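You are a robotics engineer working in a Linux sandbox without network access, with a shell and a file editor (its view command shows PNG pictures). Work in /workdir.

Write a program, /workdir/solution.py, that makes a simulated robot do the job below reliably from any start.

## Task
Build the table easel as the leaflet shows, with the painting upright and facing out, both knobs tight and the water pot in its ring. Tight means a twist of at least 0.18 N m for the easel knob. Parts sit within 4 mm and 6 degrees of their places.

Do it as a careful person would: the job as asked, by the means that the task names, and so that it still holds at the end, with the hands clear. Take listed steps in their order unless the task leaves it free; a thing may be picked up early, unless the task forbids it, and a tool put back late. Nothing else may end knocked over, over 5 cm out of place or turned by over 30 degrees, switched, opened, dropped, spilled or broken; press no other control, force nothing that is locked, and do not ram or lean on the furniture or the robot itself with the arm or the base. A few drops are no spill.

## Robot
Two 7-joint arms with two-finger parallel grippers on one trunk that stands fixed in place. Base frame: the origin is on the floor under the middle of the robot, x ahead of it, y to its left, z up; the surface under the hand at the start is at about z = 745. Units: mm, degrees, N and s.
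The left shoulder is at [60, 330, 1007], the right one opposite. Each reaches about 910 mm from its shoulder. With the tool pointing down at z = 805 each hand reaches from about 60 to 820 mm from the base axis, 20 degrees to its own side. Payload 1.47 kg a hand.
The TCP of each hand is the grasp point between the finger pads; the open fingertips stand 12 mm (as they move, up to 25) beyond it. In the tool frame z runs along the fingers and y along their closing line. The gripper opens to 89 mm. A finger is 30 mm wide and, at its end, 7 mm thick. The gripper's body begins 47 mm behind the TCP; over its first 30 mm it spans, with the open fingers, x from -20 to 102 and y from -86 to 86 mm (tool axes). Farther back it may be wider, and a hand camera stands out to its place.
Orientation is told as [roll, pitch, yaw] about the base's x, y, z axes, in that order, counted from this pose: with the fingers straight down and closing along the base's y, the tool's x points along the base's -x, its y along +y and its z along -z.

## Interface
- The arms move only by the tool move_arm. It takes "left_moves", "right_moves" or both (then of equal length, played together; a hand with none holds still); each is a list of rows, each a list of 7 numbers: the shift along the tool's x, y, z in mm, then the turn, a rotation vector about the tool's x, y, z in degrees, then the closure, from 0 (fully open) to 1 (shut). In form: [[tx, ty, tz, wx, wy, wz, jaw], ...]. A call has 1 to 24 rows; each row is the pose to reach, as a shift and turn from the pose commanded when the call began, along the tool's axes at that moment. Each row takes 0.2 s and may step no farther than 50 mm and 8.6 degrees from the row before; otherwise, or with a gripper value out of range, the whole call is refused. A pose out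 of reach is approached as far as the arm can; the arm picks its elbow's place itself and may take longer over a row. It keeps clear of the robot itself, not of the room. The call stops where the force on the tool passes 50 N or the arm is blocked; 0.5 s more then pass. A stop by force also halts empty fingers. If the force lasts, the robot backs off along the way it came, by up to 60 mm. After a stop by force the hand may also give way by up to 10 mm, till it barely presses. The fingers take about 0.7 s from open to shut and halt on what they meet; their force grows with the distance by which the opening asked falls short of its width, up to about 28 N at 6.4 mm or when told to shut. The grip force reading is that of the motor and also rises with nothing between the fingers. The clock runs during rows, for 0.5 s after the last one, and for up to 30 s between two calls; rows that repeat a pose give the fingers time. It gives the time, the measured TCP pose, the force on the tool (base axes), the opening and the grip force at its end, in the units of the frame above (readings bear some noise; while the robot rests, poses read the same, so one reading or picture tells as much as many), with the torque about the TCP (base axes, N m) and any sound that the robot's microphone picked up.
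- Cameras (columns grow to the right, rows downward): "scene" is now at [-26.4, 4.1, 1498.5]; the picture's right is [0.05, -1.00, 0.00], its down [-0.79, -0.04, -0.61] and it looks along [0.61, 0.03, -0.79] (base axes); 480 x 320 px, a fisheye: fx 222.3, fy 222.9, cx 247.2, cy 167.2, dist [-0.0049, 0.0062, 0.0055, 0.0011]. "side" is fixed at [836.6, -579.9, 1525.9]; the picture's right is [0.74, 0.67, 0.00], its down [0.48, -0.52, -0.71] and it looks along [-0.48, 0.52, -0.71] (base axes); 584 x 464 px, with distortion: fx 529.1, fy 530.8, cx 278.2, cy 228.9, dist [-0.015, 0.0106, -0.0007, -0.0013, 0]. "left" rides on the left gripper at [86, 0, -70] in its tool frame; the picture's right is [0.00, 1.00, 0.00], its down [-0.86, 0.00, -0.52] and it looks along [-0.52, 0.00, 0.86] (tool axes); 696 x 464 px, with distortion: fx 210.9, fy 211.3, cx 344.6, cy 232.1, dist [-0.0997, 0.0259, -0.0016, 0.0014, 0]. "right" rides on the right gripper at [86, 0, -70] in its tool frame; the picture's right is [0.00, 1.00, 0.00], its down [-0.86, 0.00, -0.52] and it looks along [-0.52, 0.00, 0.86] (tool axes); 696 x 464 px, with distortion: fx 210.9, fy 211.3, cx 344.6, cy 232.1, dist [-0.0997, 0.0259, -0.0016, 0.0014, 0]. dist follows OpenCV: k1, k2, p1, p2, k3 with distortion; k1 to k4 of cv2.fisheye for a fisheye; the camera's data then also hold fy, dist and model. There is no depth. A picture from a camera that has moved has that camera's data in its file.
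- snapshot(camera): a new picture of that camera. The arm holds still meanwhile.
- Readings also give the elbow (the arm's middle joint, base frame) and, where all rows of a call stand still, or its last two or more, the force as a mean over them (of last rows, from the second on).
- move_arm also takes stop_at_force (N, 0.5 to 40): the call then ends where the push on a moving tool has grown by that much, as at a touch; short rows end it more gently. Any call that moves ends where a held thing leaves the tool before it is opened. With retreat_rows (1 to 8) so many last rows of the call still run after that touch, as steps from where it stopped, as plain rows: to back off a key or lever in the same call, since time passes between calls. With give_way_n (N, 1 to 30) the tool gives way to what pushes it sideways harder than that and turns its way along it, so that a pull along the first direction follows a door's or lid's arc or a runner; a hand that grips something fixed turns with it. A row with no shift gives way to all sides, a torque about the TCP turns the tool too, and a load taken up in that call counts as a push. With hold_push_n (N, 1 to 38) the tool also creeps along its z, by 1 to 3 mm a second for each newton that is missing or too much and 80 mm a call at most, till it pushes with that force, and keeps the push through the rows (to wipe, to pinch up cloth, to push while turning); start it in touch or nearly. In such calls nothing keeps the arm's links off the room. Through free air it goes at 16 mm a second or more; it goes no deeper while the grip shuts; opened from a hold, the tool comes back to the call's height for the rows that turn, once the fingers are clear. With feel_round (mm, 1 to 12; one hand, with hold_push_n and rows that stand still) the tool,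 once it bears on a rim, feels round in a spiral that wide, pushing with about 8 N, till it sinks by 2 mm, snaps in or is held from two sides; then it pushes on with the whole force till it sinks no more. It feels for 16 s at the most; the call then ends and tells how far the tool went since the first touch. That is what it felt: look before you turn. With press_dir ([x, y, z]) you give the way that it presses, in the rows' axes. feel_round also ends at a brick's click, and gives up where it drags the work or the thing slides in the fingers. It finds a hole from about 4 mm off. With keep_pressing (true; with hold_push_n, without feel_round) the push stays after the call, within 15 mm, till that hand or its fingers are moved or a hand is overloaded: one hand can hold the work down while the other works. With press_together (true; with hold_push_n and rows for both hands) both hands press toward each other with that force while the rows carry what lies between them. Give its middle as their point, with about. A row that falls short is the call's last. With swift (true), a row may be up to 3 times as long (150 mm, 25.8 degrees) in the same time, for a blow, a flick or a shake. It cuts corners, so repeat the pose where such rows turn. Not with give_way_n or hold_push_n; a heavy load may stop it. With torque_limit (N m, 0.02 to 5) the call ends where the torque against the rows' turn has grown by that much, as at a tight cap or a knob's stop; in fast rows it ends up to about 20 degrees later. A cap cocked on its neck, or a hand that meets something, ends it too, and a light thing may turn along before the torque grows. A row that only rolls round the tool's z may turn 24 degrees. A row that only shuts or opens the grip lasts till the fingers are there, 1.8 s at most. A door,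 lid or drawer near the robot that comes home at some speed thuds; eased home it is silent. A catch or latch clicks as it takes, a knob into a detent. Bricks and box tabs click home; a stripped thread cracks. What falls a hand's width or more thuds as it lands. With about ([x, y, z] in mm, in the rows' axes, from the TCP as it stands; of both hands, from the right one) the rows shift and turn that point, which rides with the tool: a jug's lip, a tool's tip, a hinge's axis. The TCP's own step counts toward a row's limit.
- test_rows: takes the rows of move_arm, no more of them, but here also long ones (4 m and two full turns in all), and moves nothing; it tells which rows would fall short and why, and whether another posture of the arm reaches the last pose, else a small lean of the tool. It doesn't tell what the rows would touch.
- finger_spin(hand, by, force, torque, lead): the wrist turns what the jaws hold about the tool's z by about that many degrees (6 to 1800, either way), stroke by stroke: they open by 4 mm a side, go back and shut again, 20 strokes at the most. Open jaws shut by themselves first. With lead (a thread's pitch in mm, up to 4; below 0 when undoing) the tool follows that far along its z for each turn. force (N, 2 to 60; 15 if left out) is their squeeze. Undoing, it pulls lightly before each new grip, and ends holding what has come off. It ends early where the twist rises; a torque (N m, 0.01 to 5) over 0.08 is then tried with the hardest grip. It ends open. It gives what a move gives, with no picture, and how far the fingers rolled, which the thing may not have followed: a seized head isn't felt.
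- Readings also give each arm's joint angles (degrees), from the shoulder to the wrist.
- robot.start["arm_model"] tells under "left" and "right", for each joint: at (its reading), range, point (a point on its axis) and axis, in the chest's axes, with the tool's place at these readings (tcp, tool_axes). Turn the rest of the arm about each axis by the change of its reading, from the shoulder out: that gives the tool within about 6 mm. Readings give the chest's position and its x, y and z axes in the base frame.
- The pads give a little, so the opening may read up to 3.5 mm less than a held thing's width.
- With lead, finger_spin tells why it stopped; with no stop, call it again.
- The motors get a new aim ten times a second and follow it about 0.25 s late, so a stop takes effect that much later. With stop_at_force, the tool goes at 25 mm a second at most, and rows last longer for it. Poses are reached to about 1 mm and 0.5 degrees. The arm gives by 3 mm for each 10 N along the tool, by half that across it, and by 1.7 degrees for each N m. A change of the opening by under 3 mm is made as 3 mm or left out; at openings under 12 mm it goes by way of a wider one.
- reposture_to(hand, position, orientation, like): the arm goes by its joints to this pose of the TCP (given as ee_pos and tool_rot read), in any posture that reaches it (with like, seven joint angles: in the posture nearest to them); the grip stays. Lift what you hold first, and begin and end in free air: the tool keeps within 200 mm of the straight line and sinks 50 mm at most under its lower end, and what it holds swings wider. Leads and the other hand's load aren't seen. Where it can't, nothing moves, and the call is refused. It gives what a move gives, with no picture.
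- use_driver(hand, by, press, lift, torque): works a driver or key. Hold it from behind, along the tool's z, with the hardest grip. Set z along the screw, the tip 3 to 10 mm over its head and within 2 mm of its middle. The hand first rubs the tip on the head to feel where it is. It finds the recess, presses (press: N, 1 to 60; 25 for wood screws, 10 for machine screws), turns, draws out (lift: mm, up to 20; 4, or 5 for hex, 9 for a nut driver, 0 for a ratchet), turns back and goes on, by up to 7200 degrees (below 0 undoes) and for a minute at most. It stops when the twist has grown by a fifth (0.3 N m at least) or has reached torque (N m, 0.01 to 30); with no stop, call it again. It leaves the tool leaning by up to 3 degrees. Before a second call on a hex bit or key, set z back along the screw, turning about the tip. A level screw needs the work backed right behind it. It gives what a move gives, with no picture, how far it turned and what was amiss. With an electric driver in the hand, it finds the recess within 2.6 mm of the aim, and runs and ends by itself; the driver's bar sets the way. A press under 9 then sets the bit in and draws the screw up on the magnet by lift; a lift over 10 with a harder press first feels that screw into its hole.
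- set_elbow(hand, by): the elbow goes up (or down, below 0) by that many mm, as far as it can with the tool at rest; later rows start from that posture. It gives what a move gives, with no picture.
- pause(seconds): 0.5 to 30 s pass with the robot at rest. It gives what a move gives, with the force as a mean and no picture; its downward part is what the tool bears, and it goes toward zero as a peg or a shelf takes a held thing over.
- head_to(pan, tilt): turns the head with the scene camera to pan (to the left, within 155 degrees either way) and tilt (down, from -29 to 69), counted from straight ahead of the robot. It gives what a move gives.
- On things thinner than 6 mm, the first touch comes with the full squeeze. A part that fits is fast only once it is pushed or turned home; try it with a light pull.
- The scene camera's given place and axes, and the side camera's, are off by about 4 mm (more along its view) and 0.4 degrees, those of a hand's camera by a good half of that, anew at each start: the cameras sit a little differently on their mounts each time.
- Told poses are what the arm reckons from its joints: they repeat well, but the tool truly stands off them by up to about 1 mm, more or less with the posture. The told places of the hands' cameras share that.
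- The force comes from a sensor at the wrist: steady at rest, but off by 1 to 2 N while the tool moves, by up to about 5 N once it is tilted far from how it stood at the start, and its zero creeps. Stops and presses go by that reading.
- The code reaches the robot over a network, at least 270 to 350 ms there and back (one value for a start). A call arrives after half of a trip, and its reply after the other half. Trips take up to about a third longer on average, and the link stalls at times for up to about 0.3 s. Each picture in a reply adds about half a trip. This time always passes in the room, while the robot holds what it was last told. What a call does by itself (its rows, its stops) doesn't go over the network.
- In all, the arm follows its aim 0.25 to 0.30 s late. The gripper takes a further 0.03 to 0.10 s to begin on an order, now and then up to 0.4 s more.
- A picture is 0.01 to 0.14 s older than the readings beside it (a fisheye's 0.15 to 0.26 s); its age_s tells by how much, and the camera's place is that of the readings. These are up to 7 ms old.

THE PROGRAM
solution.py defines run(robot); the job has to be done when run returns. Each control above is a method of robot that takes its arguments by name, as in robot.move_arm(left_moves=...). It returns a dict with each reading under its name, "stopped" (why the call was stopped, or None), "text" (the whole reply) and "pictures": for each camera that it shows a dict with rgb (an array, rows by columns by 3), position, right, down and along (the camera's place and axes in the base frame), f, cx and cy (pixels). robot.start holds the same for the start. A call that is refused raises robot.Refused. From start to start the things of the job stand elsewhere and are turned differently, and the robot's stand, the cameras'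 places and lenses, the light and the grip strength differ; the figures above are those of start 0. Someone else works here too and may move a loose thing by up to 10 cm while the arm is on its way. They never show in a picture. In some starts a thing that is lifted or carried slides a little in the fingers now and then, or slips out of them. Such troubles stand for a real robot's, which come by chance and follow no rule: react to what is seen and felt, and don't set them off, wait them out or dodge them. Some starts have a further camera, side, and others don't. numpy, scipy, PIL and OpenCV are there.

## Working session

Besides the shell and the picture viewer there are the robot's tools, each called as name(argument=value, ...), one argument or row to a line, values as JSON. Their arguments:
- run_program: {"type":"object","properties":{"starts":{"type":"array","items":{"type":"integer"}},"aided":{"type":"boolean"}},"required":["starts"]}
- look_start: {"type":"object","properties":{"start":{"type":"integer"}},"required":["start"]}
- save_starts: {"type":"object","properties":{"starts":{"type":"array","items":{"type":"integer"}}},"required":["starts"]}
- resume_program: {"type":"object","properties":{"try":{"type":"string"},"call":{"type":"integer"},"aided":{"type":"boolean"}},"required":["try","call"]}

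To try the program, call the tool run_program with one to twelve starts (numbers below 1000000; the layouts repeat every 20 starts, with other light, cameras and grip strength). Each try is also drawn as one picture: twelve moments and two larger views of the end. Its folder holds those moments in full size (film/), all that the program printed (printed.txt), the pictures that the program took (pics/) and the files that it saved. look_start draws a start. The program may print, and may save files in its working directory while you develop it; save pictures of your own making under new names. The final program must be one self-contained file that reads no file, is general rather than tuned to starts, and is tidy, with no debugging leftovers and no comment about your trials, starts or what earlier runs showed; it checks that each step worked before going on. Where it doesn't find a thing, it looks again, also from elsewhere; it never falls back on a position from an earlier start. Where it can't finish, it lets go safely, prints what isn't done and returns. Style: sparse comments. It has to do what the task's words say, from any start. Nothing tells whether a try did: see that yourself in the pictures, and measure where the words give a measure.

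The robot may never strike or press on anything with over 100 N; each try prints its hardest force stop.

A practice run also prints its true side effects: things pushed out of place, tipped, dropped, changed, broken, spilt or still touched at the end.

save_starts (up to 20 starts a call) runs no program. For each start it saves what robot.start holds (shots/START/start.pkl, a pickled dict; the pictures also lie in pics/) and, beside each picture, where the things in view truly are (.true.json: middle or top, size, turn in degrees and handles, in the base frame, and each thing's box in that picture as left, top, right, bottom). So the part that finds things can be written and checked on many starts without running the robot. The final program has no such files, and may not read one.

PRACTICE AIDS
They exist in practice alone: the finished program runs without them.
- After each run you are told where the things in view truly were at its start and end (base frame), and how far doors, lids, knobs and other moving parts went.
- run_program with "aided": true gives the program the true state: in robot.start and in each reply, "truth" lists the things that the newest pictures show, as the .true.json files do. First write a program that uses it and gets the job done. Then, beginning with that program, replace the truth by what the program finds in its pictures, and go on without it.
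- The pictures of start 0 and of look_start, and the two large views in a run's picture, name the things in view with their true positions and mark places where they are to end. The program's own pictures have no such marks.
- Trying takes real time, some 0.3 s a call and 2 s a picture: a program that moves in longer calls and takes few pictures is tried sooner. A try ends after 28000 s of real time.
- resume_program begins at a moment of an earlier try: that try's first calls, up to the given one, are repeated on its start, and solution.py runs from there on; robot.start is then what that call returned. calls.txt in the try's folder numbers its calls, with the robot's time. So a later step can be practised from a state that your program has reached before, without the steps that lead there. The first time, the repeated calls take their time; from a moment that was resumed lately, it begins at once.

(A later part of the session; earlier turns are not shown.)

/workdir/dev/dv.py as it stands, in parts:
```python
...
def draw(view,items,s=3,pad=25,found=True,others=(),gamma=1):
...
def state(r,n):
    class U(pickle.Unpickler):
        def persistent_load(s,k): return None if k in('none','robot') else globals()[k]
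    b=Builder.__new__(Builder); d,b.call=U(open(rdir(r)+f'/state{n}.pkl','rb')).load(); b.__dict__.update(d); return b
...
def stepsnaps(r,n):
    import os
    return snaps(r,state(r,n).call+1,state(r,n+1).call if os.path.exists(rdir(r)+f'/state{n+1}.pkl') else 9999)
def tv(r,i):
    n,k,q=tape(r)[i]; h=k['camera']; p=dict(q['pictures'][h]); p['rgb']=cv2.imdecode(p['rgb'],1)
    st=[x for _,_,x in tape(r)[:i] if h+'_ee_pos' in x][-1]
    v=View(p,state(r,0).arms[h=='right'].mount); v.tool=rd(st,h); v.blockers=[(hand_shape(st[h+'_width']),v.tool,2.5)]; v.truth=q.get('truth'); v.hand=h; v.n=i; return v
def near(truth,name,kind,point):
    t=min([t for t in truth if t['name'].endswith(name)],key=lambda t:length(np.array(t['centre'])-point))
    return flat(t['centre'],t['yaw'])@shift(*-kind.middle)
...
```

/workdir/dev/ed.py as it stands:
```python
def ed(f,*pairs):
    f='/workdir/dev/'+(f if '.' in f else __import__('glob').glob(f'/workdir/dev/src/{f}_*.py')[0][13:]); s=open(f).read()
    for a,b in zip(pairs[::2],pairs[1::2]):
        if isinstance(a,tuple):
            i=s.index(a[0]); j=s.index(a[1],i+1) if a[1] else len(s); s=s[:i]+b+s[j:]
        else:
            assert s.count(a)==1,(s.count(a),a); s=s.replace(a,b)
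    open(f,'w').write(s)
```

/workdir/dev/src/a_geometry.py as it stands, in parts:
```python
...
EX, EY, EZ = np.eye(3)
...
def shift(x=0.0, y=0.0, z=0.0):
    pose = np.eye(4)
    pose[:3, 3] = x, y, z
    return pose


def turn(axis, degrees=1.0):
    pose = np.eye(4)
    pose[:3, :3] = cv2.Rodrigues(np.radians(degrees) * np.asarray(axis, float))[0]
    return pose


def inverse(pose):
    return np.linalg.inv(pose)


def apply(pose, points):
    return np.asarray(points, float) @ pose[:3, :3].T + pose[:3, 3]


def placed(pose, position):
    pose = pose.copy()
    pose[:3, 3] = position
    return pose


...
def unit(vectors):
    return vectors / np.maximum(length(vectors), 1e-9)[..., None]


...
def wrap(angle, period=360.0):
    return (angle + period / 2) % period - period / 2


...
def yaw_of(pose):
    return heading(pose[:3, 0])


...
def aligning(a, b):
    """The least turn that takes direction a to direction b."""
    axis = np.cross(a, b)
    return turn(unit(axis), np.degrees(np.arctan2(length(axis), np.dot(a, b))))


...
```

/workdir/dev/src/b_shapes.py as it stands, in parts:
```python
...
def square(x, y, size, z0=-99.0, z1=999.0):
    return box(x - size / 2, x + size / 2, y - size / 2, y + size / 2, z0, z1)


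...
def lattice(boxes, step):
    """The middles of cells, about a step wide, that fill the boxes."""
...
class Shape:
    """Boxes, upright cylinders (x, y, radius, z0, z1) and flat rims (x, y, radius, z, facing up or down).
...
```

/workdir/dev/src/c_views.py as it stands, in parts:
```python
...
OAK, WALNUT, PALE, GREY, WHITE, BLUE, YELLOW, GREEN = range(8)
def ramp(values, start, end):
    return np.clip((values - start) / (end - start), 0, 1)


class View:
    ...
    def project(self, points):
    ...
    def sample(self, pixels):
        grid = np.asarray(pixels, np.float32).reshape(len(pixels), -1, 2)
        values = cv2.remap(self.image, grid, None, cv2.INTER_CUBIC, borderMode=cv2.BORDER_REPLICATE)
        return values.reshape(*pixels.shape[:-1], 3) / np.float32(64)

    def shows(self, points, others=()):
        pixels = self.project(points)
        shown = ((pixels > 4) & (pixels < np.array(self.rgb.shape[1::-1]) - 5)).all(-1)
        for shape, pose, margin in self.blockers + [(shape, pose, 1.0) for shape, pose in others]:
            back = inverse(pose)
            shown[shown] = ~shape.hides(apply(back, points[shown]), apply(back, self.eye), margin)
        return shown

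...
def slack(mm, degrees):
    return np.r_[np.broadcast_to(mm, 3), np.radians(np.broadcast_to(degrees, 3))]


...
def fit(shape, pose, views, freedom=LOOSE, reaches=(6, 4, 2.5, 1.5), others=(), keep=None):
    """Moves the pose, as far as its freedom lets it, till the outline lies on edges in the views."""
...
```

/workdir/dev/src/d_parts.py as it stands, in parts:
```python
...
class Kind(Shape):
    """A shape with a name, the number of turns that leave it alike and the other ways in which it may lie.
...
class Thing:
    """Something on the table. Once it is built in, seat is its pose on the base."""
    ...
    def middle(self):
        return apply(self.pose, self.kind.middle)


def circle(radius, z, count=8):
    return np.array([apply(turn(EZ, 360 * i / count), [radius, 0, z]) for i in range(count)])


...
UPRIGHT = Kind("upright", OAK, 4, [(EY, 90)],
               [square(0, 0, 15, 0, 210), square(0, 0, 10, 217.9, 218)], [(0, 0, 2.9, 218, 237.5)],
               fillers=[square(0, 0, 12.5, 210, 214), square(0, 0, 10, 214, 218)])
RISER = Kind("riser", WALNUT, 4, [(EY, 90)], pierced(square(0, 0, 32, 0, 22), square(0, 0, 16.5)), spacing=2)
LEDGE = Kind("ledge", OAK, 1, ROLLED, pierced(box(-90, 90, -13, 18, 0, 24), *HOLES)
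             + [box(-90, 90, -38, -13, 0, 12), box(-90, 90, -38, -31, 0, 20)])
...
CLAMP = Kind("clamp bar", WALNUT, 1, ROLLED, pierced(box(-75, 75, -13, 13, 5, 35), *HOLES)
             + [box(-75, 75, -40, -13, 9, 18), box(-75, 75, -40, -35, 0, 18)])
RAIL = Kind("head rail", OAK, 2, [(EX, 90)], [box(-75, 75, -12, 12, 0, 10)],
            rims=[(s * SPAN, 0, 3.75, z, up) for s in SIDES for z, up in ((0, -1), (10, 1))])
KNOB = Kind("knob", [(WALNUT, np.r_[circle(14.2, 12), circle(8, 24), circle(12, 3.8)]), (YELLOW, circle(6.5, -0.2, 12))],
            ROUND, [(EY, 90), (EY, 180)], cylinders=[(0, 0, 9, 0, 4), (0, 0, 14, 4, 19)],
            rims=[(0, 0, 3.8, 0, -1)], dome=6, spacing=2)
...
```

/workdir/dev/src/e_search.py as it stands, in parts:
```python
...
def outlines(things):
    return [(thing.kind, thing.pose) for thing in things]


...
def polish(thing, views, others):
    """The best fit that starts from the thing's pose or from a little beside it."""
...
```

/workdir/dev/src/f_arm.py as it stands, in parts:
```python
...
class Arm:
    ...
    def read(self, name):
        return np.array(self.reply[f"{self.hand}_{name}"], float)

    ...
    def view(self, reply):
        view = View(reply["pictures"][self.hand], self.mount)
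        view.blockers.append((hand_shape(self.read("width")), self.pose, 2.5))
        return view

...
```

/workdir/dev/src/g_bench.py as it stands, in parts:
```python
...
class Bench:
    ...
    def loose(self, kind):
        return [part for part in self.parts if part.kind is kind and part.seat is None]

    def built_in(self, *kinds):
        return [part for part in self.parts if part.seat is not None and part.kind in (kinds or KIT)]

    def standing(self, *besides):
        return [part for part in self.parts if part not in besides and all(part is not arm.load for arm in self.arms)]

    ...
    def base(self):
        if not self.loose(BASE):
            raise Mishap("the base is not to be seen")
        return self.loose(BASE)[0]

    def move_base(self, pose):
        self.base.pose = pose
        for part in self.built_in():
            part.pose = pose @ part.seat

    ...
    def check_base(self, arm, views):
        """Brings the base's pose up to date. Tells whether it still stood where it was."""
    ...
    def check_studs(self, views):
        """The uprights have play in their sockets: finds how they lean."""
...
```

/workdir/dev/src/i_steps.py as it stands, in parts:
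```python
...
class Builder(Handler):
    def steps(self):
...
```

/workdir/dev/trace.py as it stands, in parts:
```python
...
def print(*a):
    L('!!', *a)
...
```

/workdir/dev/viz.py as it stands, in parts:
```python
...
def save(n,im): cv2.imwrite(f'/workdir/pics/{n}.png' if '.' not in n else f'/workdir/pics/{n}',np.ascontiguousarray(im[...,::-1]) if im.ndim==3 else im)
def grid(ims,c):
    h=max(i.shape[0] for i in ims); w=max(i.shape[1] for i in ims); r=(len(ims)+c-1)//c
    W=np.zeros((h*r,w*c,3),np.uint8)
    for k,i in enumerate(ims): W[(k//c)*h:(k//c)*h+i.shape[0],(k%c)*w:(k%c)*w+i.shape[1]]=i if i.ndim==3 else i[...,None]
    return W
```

View /workdir/pics/ov.png

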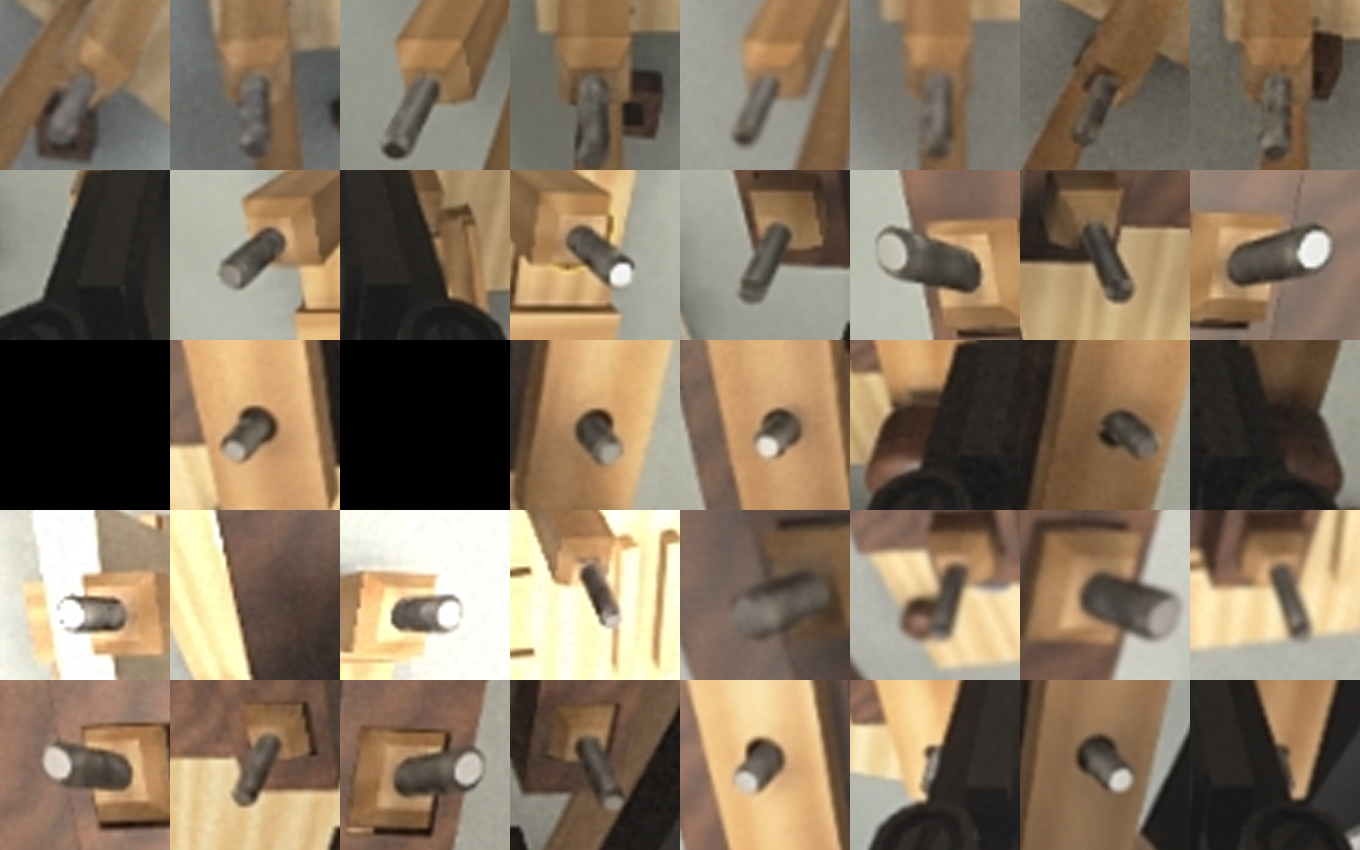

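```bash
cd /workdir/dev; python3 - <<'E'
from ed import ed
ed('c','YELLOW, GREEN = range(8)','YELLOW, GREEN, STEEL = range(9)','from OAK to GREEN','from OAK to STEEL',
'''ramp(sunny, 0.15, 0.3))])''','''ramp(sunny, 0.15, 0.3),
            ramp(np.abs(warm), 0.16, 0.08) * ramp(np.abs(sunny), 0.22, 0.1) * ramp(light, 0.1, -0.25))])''',
'''class Edges:''','''def step_between(a, b):
    """How much two colours differ, with tint counted strongly, and how bright they are."""
    change, level = b - a, np.maximum(a + b, 0) / 2 + 12
    tint = change - level * (change.sum(-1) / level.sum(-1))[..., None]
    return np.sqrt((change ** 2).mean(-1) + 6 * (tint ** 2).mean(-1)), level.mean(-1) + 20


class Edges:''',
('        change = profile[:, 2:]','        slant ='),'        slope, level = step_between(profile[:, :-2], profile[:, 2:])\n',
'(level[:, 1:-1].mean(2) + 20)','level[:, 1:-1]',
'def agreement(','''def sweep(shape, poses, views, others=(), keep=None):
    """That one of many poses, all near the first, which lays the outline on the clearest edges."""
    poses, scores = np.asarray(poses), np.zeros(len(poses))
    for edges in (Edges(view, shape, poses[0], 1, others, keep) for view in views):
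        if len(edges.points):
            pixels = edges.view.project(edges.points @ poses[:, :3, :3].mT + poses[:, None, :3, 3])
            slope, level = step_between(*(edges.view.sample(pixels + side * edges.normals) for side in (-1, 1)))
            scores += (slope / (slope + 0.15 * level)) @ edges.weights
    return poses[scores.argmax()]


def agreement(''')
ed('e','3.0, 4.0, 8, 9, 16','3.0, 4.0, 9, 10, 16')
ed('d',('UPRIGHT = Kind','RISER = Kind'),'''UPRIGHT = Kind("upright", [(OAK, np.concatenate([circle(7.7, z, 4) for z in (80, 120, 160, 200, 208)] + [circle(4.3, 218.2)])),
                           (STEEL, np.concatenate([circle(3.1, z, 6) for z in (221, 227, 233)]))], 4, [(EY, 90)],
               [square(0, 0, 15, 0, 210), square(0, 0, 10, 217.9, 218)], [(0, 0, 2.9, 218, 237.5)],
               fillers=[square(0, 0, 12.5, 210, 214), square(0, 0, 10, 214, 218)])
STUD = Shape([square(0, 0, 15, 203, 210)], [(0, 0, 2.9, 218, 237.5)], fillers=UPRIGHT.opaque, spacing=1.5)
''')
ed('g',('    def check_studs',None),'''    def check_studs(self, views):
        """The uprights have play in their sockets: finds how they lean."""
        for upright in self.built_in(UPRIGHT):
            foot, others = upright.seat[:3, 3], outlines(self.standing(upright))
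            offsets = sorted(lattice([square(0, 0, 13, 0, 0)], 0.52), key=length)
            pose = sweep(STUD, [self.base.pose @ shift(*foot + offset) for offset in offsets], views, others)
            pose = fit(STUD, pose, views, slack([1, 1, 0.3], [0.01, 0.01, 2]), (1.5, 1.5), others)
            tip = apply(inverse(self.base.pose) @ pose, [0, 0, 237.5])
            upright.seat = placed(aligning(EZ, unit(tip - foot)), foot)
        self.move_base(self.base.pose)
''')
E
cat > t.py <<'E'
exec(open('/workdir/dev/dv.py').read())
ims=[]
for r,st in (('15_1',2),('15_1',4),('15_1',7),('15_1',8),('15_1',9),('15_3',6),('15_3',7),('15_8',6),('15_8',7),('15_8',8)):
    b=state(r,st); V=[tv(r,i) for i in stepsnaps(r,st)[4:7]]; k=b.steps()[st].kind
    for v in V: v.blockers.append((k,near(v.truth,{RISER:'block',LEDGE:'ledge',RAIL:'rail',CLAMP:'bar',KNOB:'knob'}[k],k,v.tool[:3,3]),3))
    b.check_base(None,V[-1:]); t=time.time(); b.check_studs(V)
    print(r,st,'%.2f'%(time.time()-t),*[(apply(u.seat,[0,0,237.5])[:2].round(1),np.round(agreement(STUD,u.pose,V,outlines(b.standing(u))),2)) for u in b.built_in(UPRIGHT)])
    for v in V[:2]:
        for u in b.built_in(UPRIGHT):
            if v.shows(apply(u.pose,[[0,0,236]]))[0]: ims.append(draw(v,[(STUD,u.pose)],190,8,False,outlines(b.standing(u))))
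save('ov',grid(ims,7))
for r in ('15_16','15_1','15_3','15_8'):
  for st in (0,1)[:1+(r!='15_16')]:
    b=state(r,st); u=min(b.loose(UPRIGHT),key=lambda u:u.middle[1]); V=[tv(r,i) for i in stepsnaps(r,st)[:2]]; T=near(V[0].truth,'upright',UPRIGHT,u.middle); o=outlines(b.standing(u))
    for p in (u.pose,T@shift(2,2,9)@turn(EZ,45),T@shift(-2,2,-9)):
        t=polish(Thing(UPRIGHT,p),V,o); print(r,(t.middle-apply(T,UPRIGHT.middle)).round(1),int(wrap(yaw_of(t.pose)-yaw_of(T),90)),'%.2f'%t.merit,end=' | ')
    print()
E
python3 t.py
```

```text
15_1 2 0.07 (array([-48.8,  13.8]), array([ 0.44, 15.36])) (array([55.3, 13.6]), array([ 0.53, 91.83]))
15_1 4 0.04 (array([-54.9,  13.1]), array([0.62, 3.27])) (array([55.1, 12.8]), array([ 0.73, 23.93]))
15_1 7 0.07 (array([-55.,  13.]), array([ 0.67, 68.99])) (array([55. , 12.9]), array([  0.6 , 100.09]))
15_1 8 0.05 (array([-53.6,  14.5]), array([ 0.69, 11.95])) (array([55.3, 14.1]), array([ 0.49, 28.38]))
15_1 9 0.04 (array([-55.5,  17.8]), array([ 0.43, 32.35])) (array([55., 14.]), array([0., 0.]))
15_3 6 0.07 (array([55.7, 14.6]), array([ 0.55, 28.28])) (array([-51.,  14.]), array([ 0.56, 74.96]))
15_3 7 0.08 (array([54.6, 18.1]), array([ 0.6 , 62.22])) (array([-54.8,  17.7]), array([  0.56, 103.3 ]))
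15_8 6 0.07 (array([54. , 15.1]), array([ 0.48, 76.29])) (array([-54.5,  15.4]), array([ 0.49, 30.49]))
15_8 7 0.09 (array([55.5, 14.8]), array([ 0.47, 69.21])) (array([-54.5,  14.6]), array([ 0.54, 94.69]))
15_8 8 0.05 (array([48.8, 13.7]), array([ 0.72, 10.22])) (array([-55.2,  14.3]), array([ 0.34, 32.89]))
15_16 [-0.3  2.2  9.2] -6 0.24 | 15_16 [-0.1  1.6  8.1] -4 0.26 | 15_16 [-0.2  1.5 -1.1] 0 0.43 | 
15_1 [ 0.5  1.4 -1.9] 0 0.51 | 15_1 [0.5 1.4 5.8] 0 0.46 | 15_1 [ 0.5  1.4 -0.3] 0 0.57 | 
15_1 [ 0.5  1.1 -0.6] 0 0.61 | 15_1 [0.4 1.1 5.1] 0 0.48 | 15_1 [ 0.5  1.1 -0.6] 0 0.60 | 
15_3 [-0.5 -0.3 -0.2] 0 0.48 | 15_3 [-0.4 -0.3  6.2] -1 0.38 | 15_3 [-0.5 -0.3 -0.3] 0 0.48 | 
15_3 [ 0.1 -0.  -0.4] 0 0.47 | 15_3 [ 0.3 -0.2  7.7] 1 0.33 | 15_3 [ 0.2 -0.1 -0.6] 0 0.49 | 
15_8 [10.4 -5.4 12.7] 35 0.17 | 15_8 [ 0.3 -0.9  8.1] 5 0.33 | 15_8 [ 0.3 -0.3  0.8] 0 0.50 | 
15_8 [-0.2 -0.2  0.7] 0 0.58 | 15_8 [ 0.3 -0.7  6. ] -6 0.36 | 15_8 [-0.2 -0.2  6.3] 0 0.47 | 
```

View /workdir/pics/ov.png

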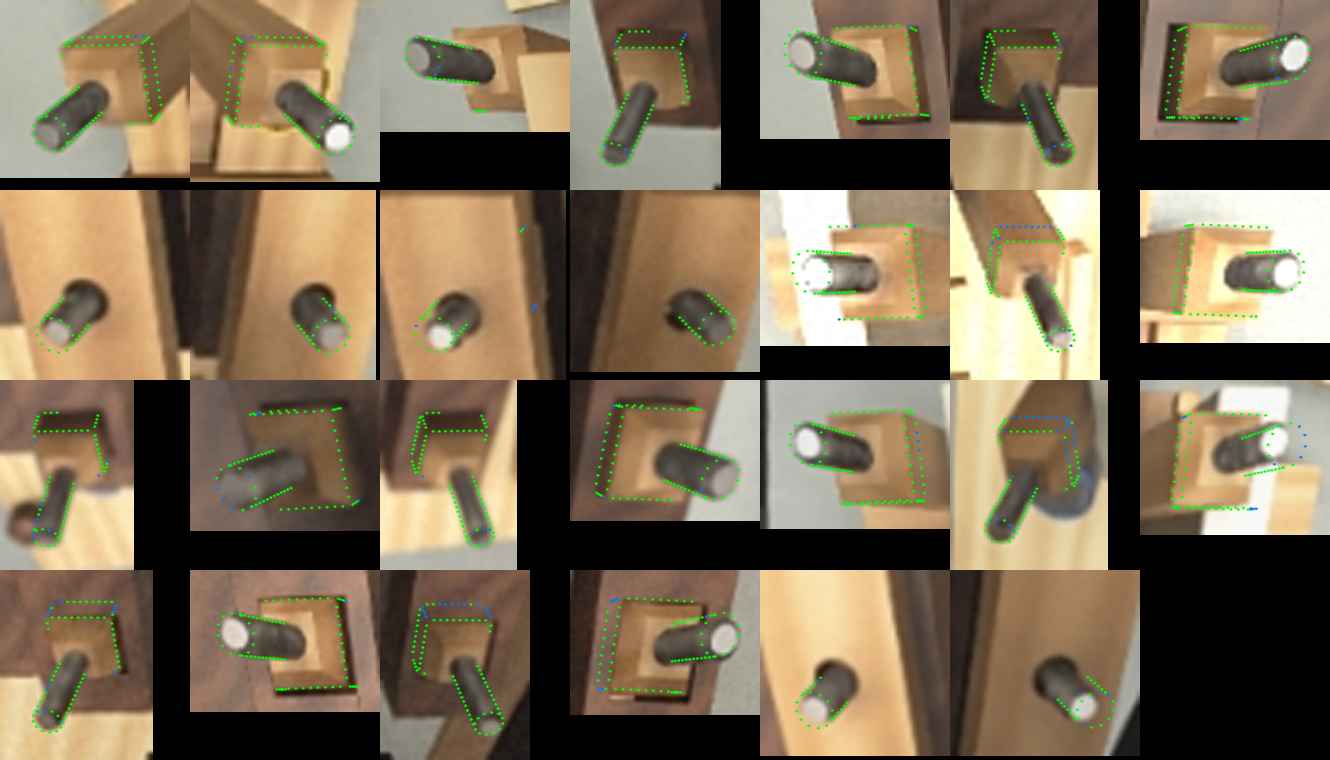

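```bash
cd /workdir; ls; wc -l dev/src/*.py; cat dev/mk.sh; cat dev/src/a_geometry.py dev/src/b_shapes.py
```

```text
__pycache__
dev
lg
pics
runs
shots
solution.py
start0
tr.py
  128 dev/src/a_geometry.py
  156 dev/src/b_shapes.py
  206 dev/src/c_views.py
   80 dev/src/d_parts.py
  201 dev/src/e_search.py
  150 dev/src/f_arm.py
  221 dev/src/g_bench.py
  149 dev/src/h_handling.py
  172 dev/src/i_steps.py
 1463 total
#!/bin/bash
# mk.sh            -> final;   mk.sh 'STOP=3' -> with harness and extra line(s)
cd /workdir/dev; if [ -n "$1" ]; then (cat src/*.py trace.py; echo "$1") > ../solution.py; else cat src/*.py > ../solution.py; fi; python3 -m py_compile ../solution.py
"""Builds the table easel: looks with the hand cameras, fits the parts by sight and by feel."""
import collections
import functools
import itertools

import cv2
import numpy as np
from scipy.optimize import least_squares
from scipy.spatial import KDTree
from scipy.spatial.transform import Rotation

HANDS = ("left", "right")
EX, EY, EZ = np.eye(3)


# ---------------------------------------------------------------- geometry (4 x 4 poses, mm, degrees)

def shift(x=0.0, y=0.0, z=0.0):
    pose = np.eye(4)
    pose[:3, 3] = x, y, z
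    return pose


def turn(axis, degrees=1.0):
    pose = np.eye(4)
    pose[:3, :3] = cv2.Rodrigues(np.radians(degrees) * np.asarray(axis, float))[0]
    return pose


def inverse(pose):
    return np.linalg.inv(pose)


def apply(pose, points):
    return np.asarray(points, float) @ pose[:3, :3].T + pose[:3, 3]


def placed(pose, position):
    pose = pose.copy()
    pose[:3, 3] = position
    return pose


def raised(pose, height):
    return shift(z=height) @ pose


def flat(position, yaw):
    return placed(turn(EZ, yaw), position)


def dot(a, b):
    return np.einsum("...i,...i", a, b)


def length(vectors):
    return np.sqrt(dot(vectors, vectors))


def unit(vectors):
    return vectors / np.maximum(length(vectors), 1e-9)[..., None]


def across(vectors, axes):
    """The directions that the vectors have square to the axes."""
    return unit(vectors - dot(vectors, axes)[..., None] * axes)


def wrap(angle, period=360.0):
    return (angle + period / 2) % period - period / 2


def heading(vector):
    return np.degrees(np.arctan2(vector[1], vector[0]))


def yaw_of(pose):
    return heading(pose[:3, 0])


def tilt_of(pose):
    return np.degrees(np.arccos(np.clip(pose[2, 2], -1, 1)))


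def turn_vector(pose):
    return Rotation.from_matrix(pose[:3, :3]).as_rotvec(degrees=True)


def distance(a, b):
    return length(a[:3, 3] - b[:3, 3])


def angle_between(a, b):
    return length(turn_vector(inverse(a) @ b))


def blend(a, b, share):
    return placed(a @ turn(turn_vector(inverse(a) @ b), share), a[:3, 3] + share * (b[:3, 3] - a[:3, 3]))


def twist(step):
    return placed(turn(step[3:], np.degrees(1.0)), step[:3])


def untwist(pose):
    return np.r_[pose[:3, 3], np.radians(turn_vector(pose))]


def aligning(a, b):
    """The least turn that takes direction a to direction b."""
    axis = np.cross(a, b)
    return turn(unit(axis), np.degrees(np.arctan2(length(axis), np.dot(a, b))))


def about(point, rotation):
    return shift(*point) @ rotation @ shift(*-np.asarray(point, float))


DOWN = turn(EY, 180)


def tool_pose(position, yaw, pitch=0.0):
    return flat(position, yaw) @ turn(EY, pitch) @ DOWN


def lean_and_yaw(tool):
    lean = aligning(-EZ, tool[:3, 2])
    return np.r_[turn_vector(lean), yaw_of(inverse(lean) @ tool @ DOWN)]


# ---------------------------------------------------------------- shapes

def box(x0, x1, y0, y1, z0, z1):
    return np.array([[min(x0, x1), min(y0, y1), z0], [max(x0, x1), max(y0, y1), z1]], float)


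def pierced(solid, *holes):
    """The boxes that are left of a box when the holes are cut out."""
    pieces = [solid]
    for hole in holes:
        rest = []
        for piece in pieces:
            if (piece[0] >= hole[1]).any() or (piece[1] <= hole[0]).any():
                rest.append(piece)
                continue
            piece = piece.copy()
            for axis, side in itertools.product((2, 1, 0), (0, 1)):
                if piece[0, axis] < hole[side, axis] < piece[1, axis]:
                    rest.append(piece.copy())
                    rest[-1][1 - side, axis] = piece[side, axis] = hole[side, axis]
        pieces = rest
    return pieces


def square(x, y, size, z0=-99.0, z1=999.0):
    return box(x - size / 2, x + size / 2, y - size / 2, y + size / 2, z0, z1)


def inside(boxes, points):
    return ((points[:, None] > boxes[:, 0]) & (points[:, None] < boxes[:, 1])).all(2).any(1)


def crossing(boxes, points, eye):
    """Which of the sight lines from the points to the eye pass through a box."""
    ray = eye - points
    ray = np.where(np.abs(ray) < 1e-9, 1e-9, ray)
    near, far = 0, 1
    for axis in range(3):
        a, b = ((boxes[:, side, axis, None] - points[:, axis]) / ray[:, axis] for side in (0, 1))
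        near, far = np.maximum(near, np.minimum(a, b)), np.minimum(far, np.maximum(a, b))
    return (near < far).any(0)


def lattice(boxes, step):
    """The middles of cells, about a step wide, that fill the boxes."""
    cells = []
    for low, high in boxes:
        counts = np.maximum(np.round((high - low) / step), 1).astype(int)
        cells.append(low + (np.indices(counts).reshape(3, -1).T + 0.5) / counts * (high - low))
    return np.concatenate(cells)


def gap_to(boxes, points):
    """How far each point lies outside the nearest of the boxes."""
    centres, halves = boxes.mean(1).T[..., None], np.ptp(boxes, axis=1).T[..., None] / 2
    beyond = np.abs(points.T[:, None] - centres) - halves
    return (np.sqrt((np.maximum(beyond, 0) ** 2).sum(0)) + np.minimum(beyond.max(0), 0)).min(0)


class Shape:
    """Boxes, upright cylinders (x, y, radius, z0, z1) and flat rims (x, y, radius, z, facing up or down).

    The last cylinder may end in a dome of the given height. Fillers are boxes that show no edges.
    """

    def __init__(self, boxes=(), cylinders=(), rims=(), dome=0.0, fillers=(), spacing=3.0):
        self.boxes = np.array(boxes, float).reshape(-1, 2, 3)
        self.opaque = np.array(list(boxes) + list(fillers), float).reshape(-1, 2, 3)
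        self.cylinders, self.dome, self.spacing = cylinders, dome, spacing
        self.hull = np.array(list(self.opaque) + [square(x, y, 2 * r, a, b) for x, y, r, a, b in cylinders])
        self.hull[-1, 1, 2] += dome
        self.bounds = np.array([self.hull[:, 0].min(0), self.hull[:, 1].max(0)])
        self.middle, self.radius = self.bounds.mean(0), length(np.ptp(self.bounds, axis=0)) / 2
        rims = list(rims) + [(x, y, r, z, up) for x, y, r, a, b in cylinders for z, up in ((a, -1), (b, 1))]
        rims = rims[:-1] if dome else rims
        edges = [self.box_edges(axis) for axis in range(3) if len(self.boxes)] + [self.rim(*rim) for rim in rims]
        self.points, self.tangents, self.outward = (np.concatenate(part) for part in zip(*edges))

    def lowest(self, pose):
        """The height of the lowest point."""
        corners = [corner for piece in self.opaque for corner in itertools.product(*piece.T)]
        lowest = apply(pose, np.r_[self.points, np.reshape(corners, (-1, 3))])[:, 2].min()
        if self.dome and pose[2, 2] < 0:
            x, y, radius, _, z = self.cylinders[-1]
            lowest = min(lowest, apply(pose, [x, y, z])[2] - length(pose[2, :3] * [radius, radius, self.dome]))
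        return lowest

    def box_edges(self, axis):
        u, v = (axis + 1) % 3, (axis + 2) % 3
        quarters = np.zeros((4, 3))
        quarters[:, [u, v]] = list(itertools.product((-1, 1), repeat=2))
        cuts = np.unique(self.boxes[:, :, axis])
        points, outward = [], []
        for line in sorted({(b[i, u], b[j, v]) for b in self.boxes for i in (0, 1) for j in (0, 1)}):
            probes = np.zeros((len(cuts) - 1, 3))
            probes[:, [u, v]], probes[:, axis] = line, (cuts[1:] + cuts[:-1]) / 2
            filled = np.array([inside(self.boxes, probes + 0.01 * q) for q in quarters]).T
            for pattern, run in itertools.groupby(range(len(probes)), lambda i: tuple(filled[i])):
                run = list(run)
                start, end = cuts[run[0]], cuts[run[-1] + 1]
                if sum(pattern) % 2 and end - start > 3:
                    count = max(1, round((end - start) / self.spacing) - 1)
                    for along in np.linspace(start, end, count + 2)[1:-1]:
                        points.append(np.where(np.arange(3) == axis, along, probes[0]))
                        outward.append(-quarters[list(pattern)].sum(0))
        points = np.reshape(points, (-1, 3))
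        return points, np.tile(np.eye(3)[axis], (len(points), 1)), np.reshape(outward, (-1, 3))

    def rim(self, x, y, radius, z, up):
        angles = np.linspace(0, 2 * np.pi, max(12, int(2 * np.pi * radius / self.spacing)), endpoint=False)
        radial = np.c_[np.cos(angles), np.sin(angles), 0 * angles]
        return [x, y, z] + radius * radial, np.cross(EZ, radial), radial + up * EZ

    def hides(self, points, eye, margin=0.0):
        hidden = crossing(self.opaque + [[-margin], [margin]], points, eye)
        ray = eye - points
        ray[np.abs(ray) < 1e-9] = 1e-9
        for x, y, radius, z0, z1 in self.cylinders:
            offset = points[:, :2] - [x, y]
            a, b = (ray[:, :2] ** 2).sum(1), (ray[:, :2] * offset).sum(1)
            root = np.sqrt(np.maximum(b * b - a * ((offset ** 2).sum(1) - (radius + margin) ** 2), 0))
            ends = np.sort((np.array([[z0 - margin], [z1 + margin]]) - points[:, 2]) / ray[:, 2], axis=0)
            near, far = np.maximum((-b - root) / a, ends[0]), np.minimum((-b + root) / a, ends[1])
            hidden |= (near < far) & (far > 0) & (near < 1)
        return hidden

    def outline(self, eye):
        """Points and tangents of the edges that show from the eye."""
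        parts = [(self.points, self.tangents, self.outward)]
        for x, y, radius, z0, z1 in self.cylinders:
            toward = (eye - [x, y, 0]) * [1, 1, 0]
            cosine = radius / max(length(toward), 1e-6)
            if cosine < 0.9:
                heights = np.linspace(z0, z1, max(3, round((z1 - z0) / self.spacing) + 1))[1:-1]
                for side in (-1, 1):
                    radial = cosine * unit(toward) + side * np.sqrt(1 - cosine ** 2) * np.cross(EZ, unit(toward))
                    points = [x, y, 0] + radius * radial + heights[:, None] * EZ
                    parts.append((points, 0 * points + EZ, 0 * points + radial))
        if self.dome:
            parts.append(self.dome_outline(eye))
        points, tangents, outward = (np.concatenate(part) for part in zip(*parts))
        shown = ~self.hides(points + 0.05 * outward, eye)
        return points[shown], tangents[shown]

    def dome_outline(self, eye):
        x, y, radius, _, z = self.cylinders[-1]
        scale = np.array([radius, radius, self.dome])
        toward = (eye - [x, y, z]) / scale
        depth = min(1 / length(toward), 0.9)
        circle, tangents, _ = self.rim(0, 0, radius, 0, 0)
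        facing = aligning(EZ, unit(toward))
        radial = apply(facing, circle / radius * np.sqrt(1 - depth ** 2) + depth * EZ)
        upper = radial[:, 2] > 0
        return ([x, y, z] + radial * scale)[upper], unit(apply(facing, tangents) * scale)[upper], radial[upper]
```

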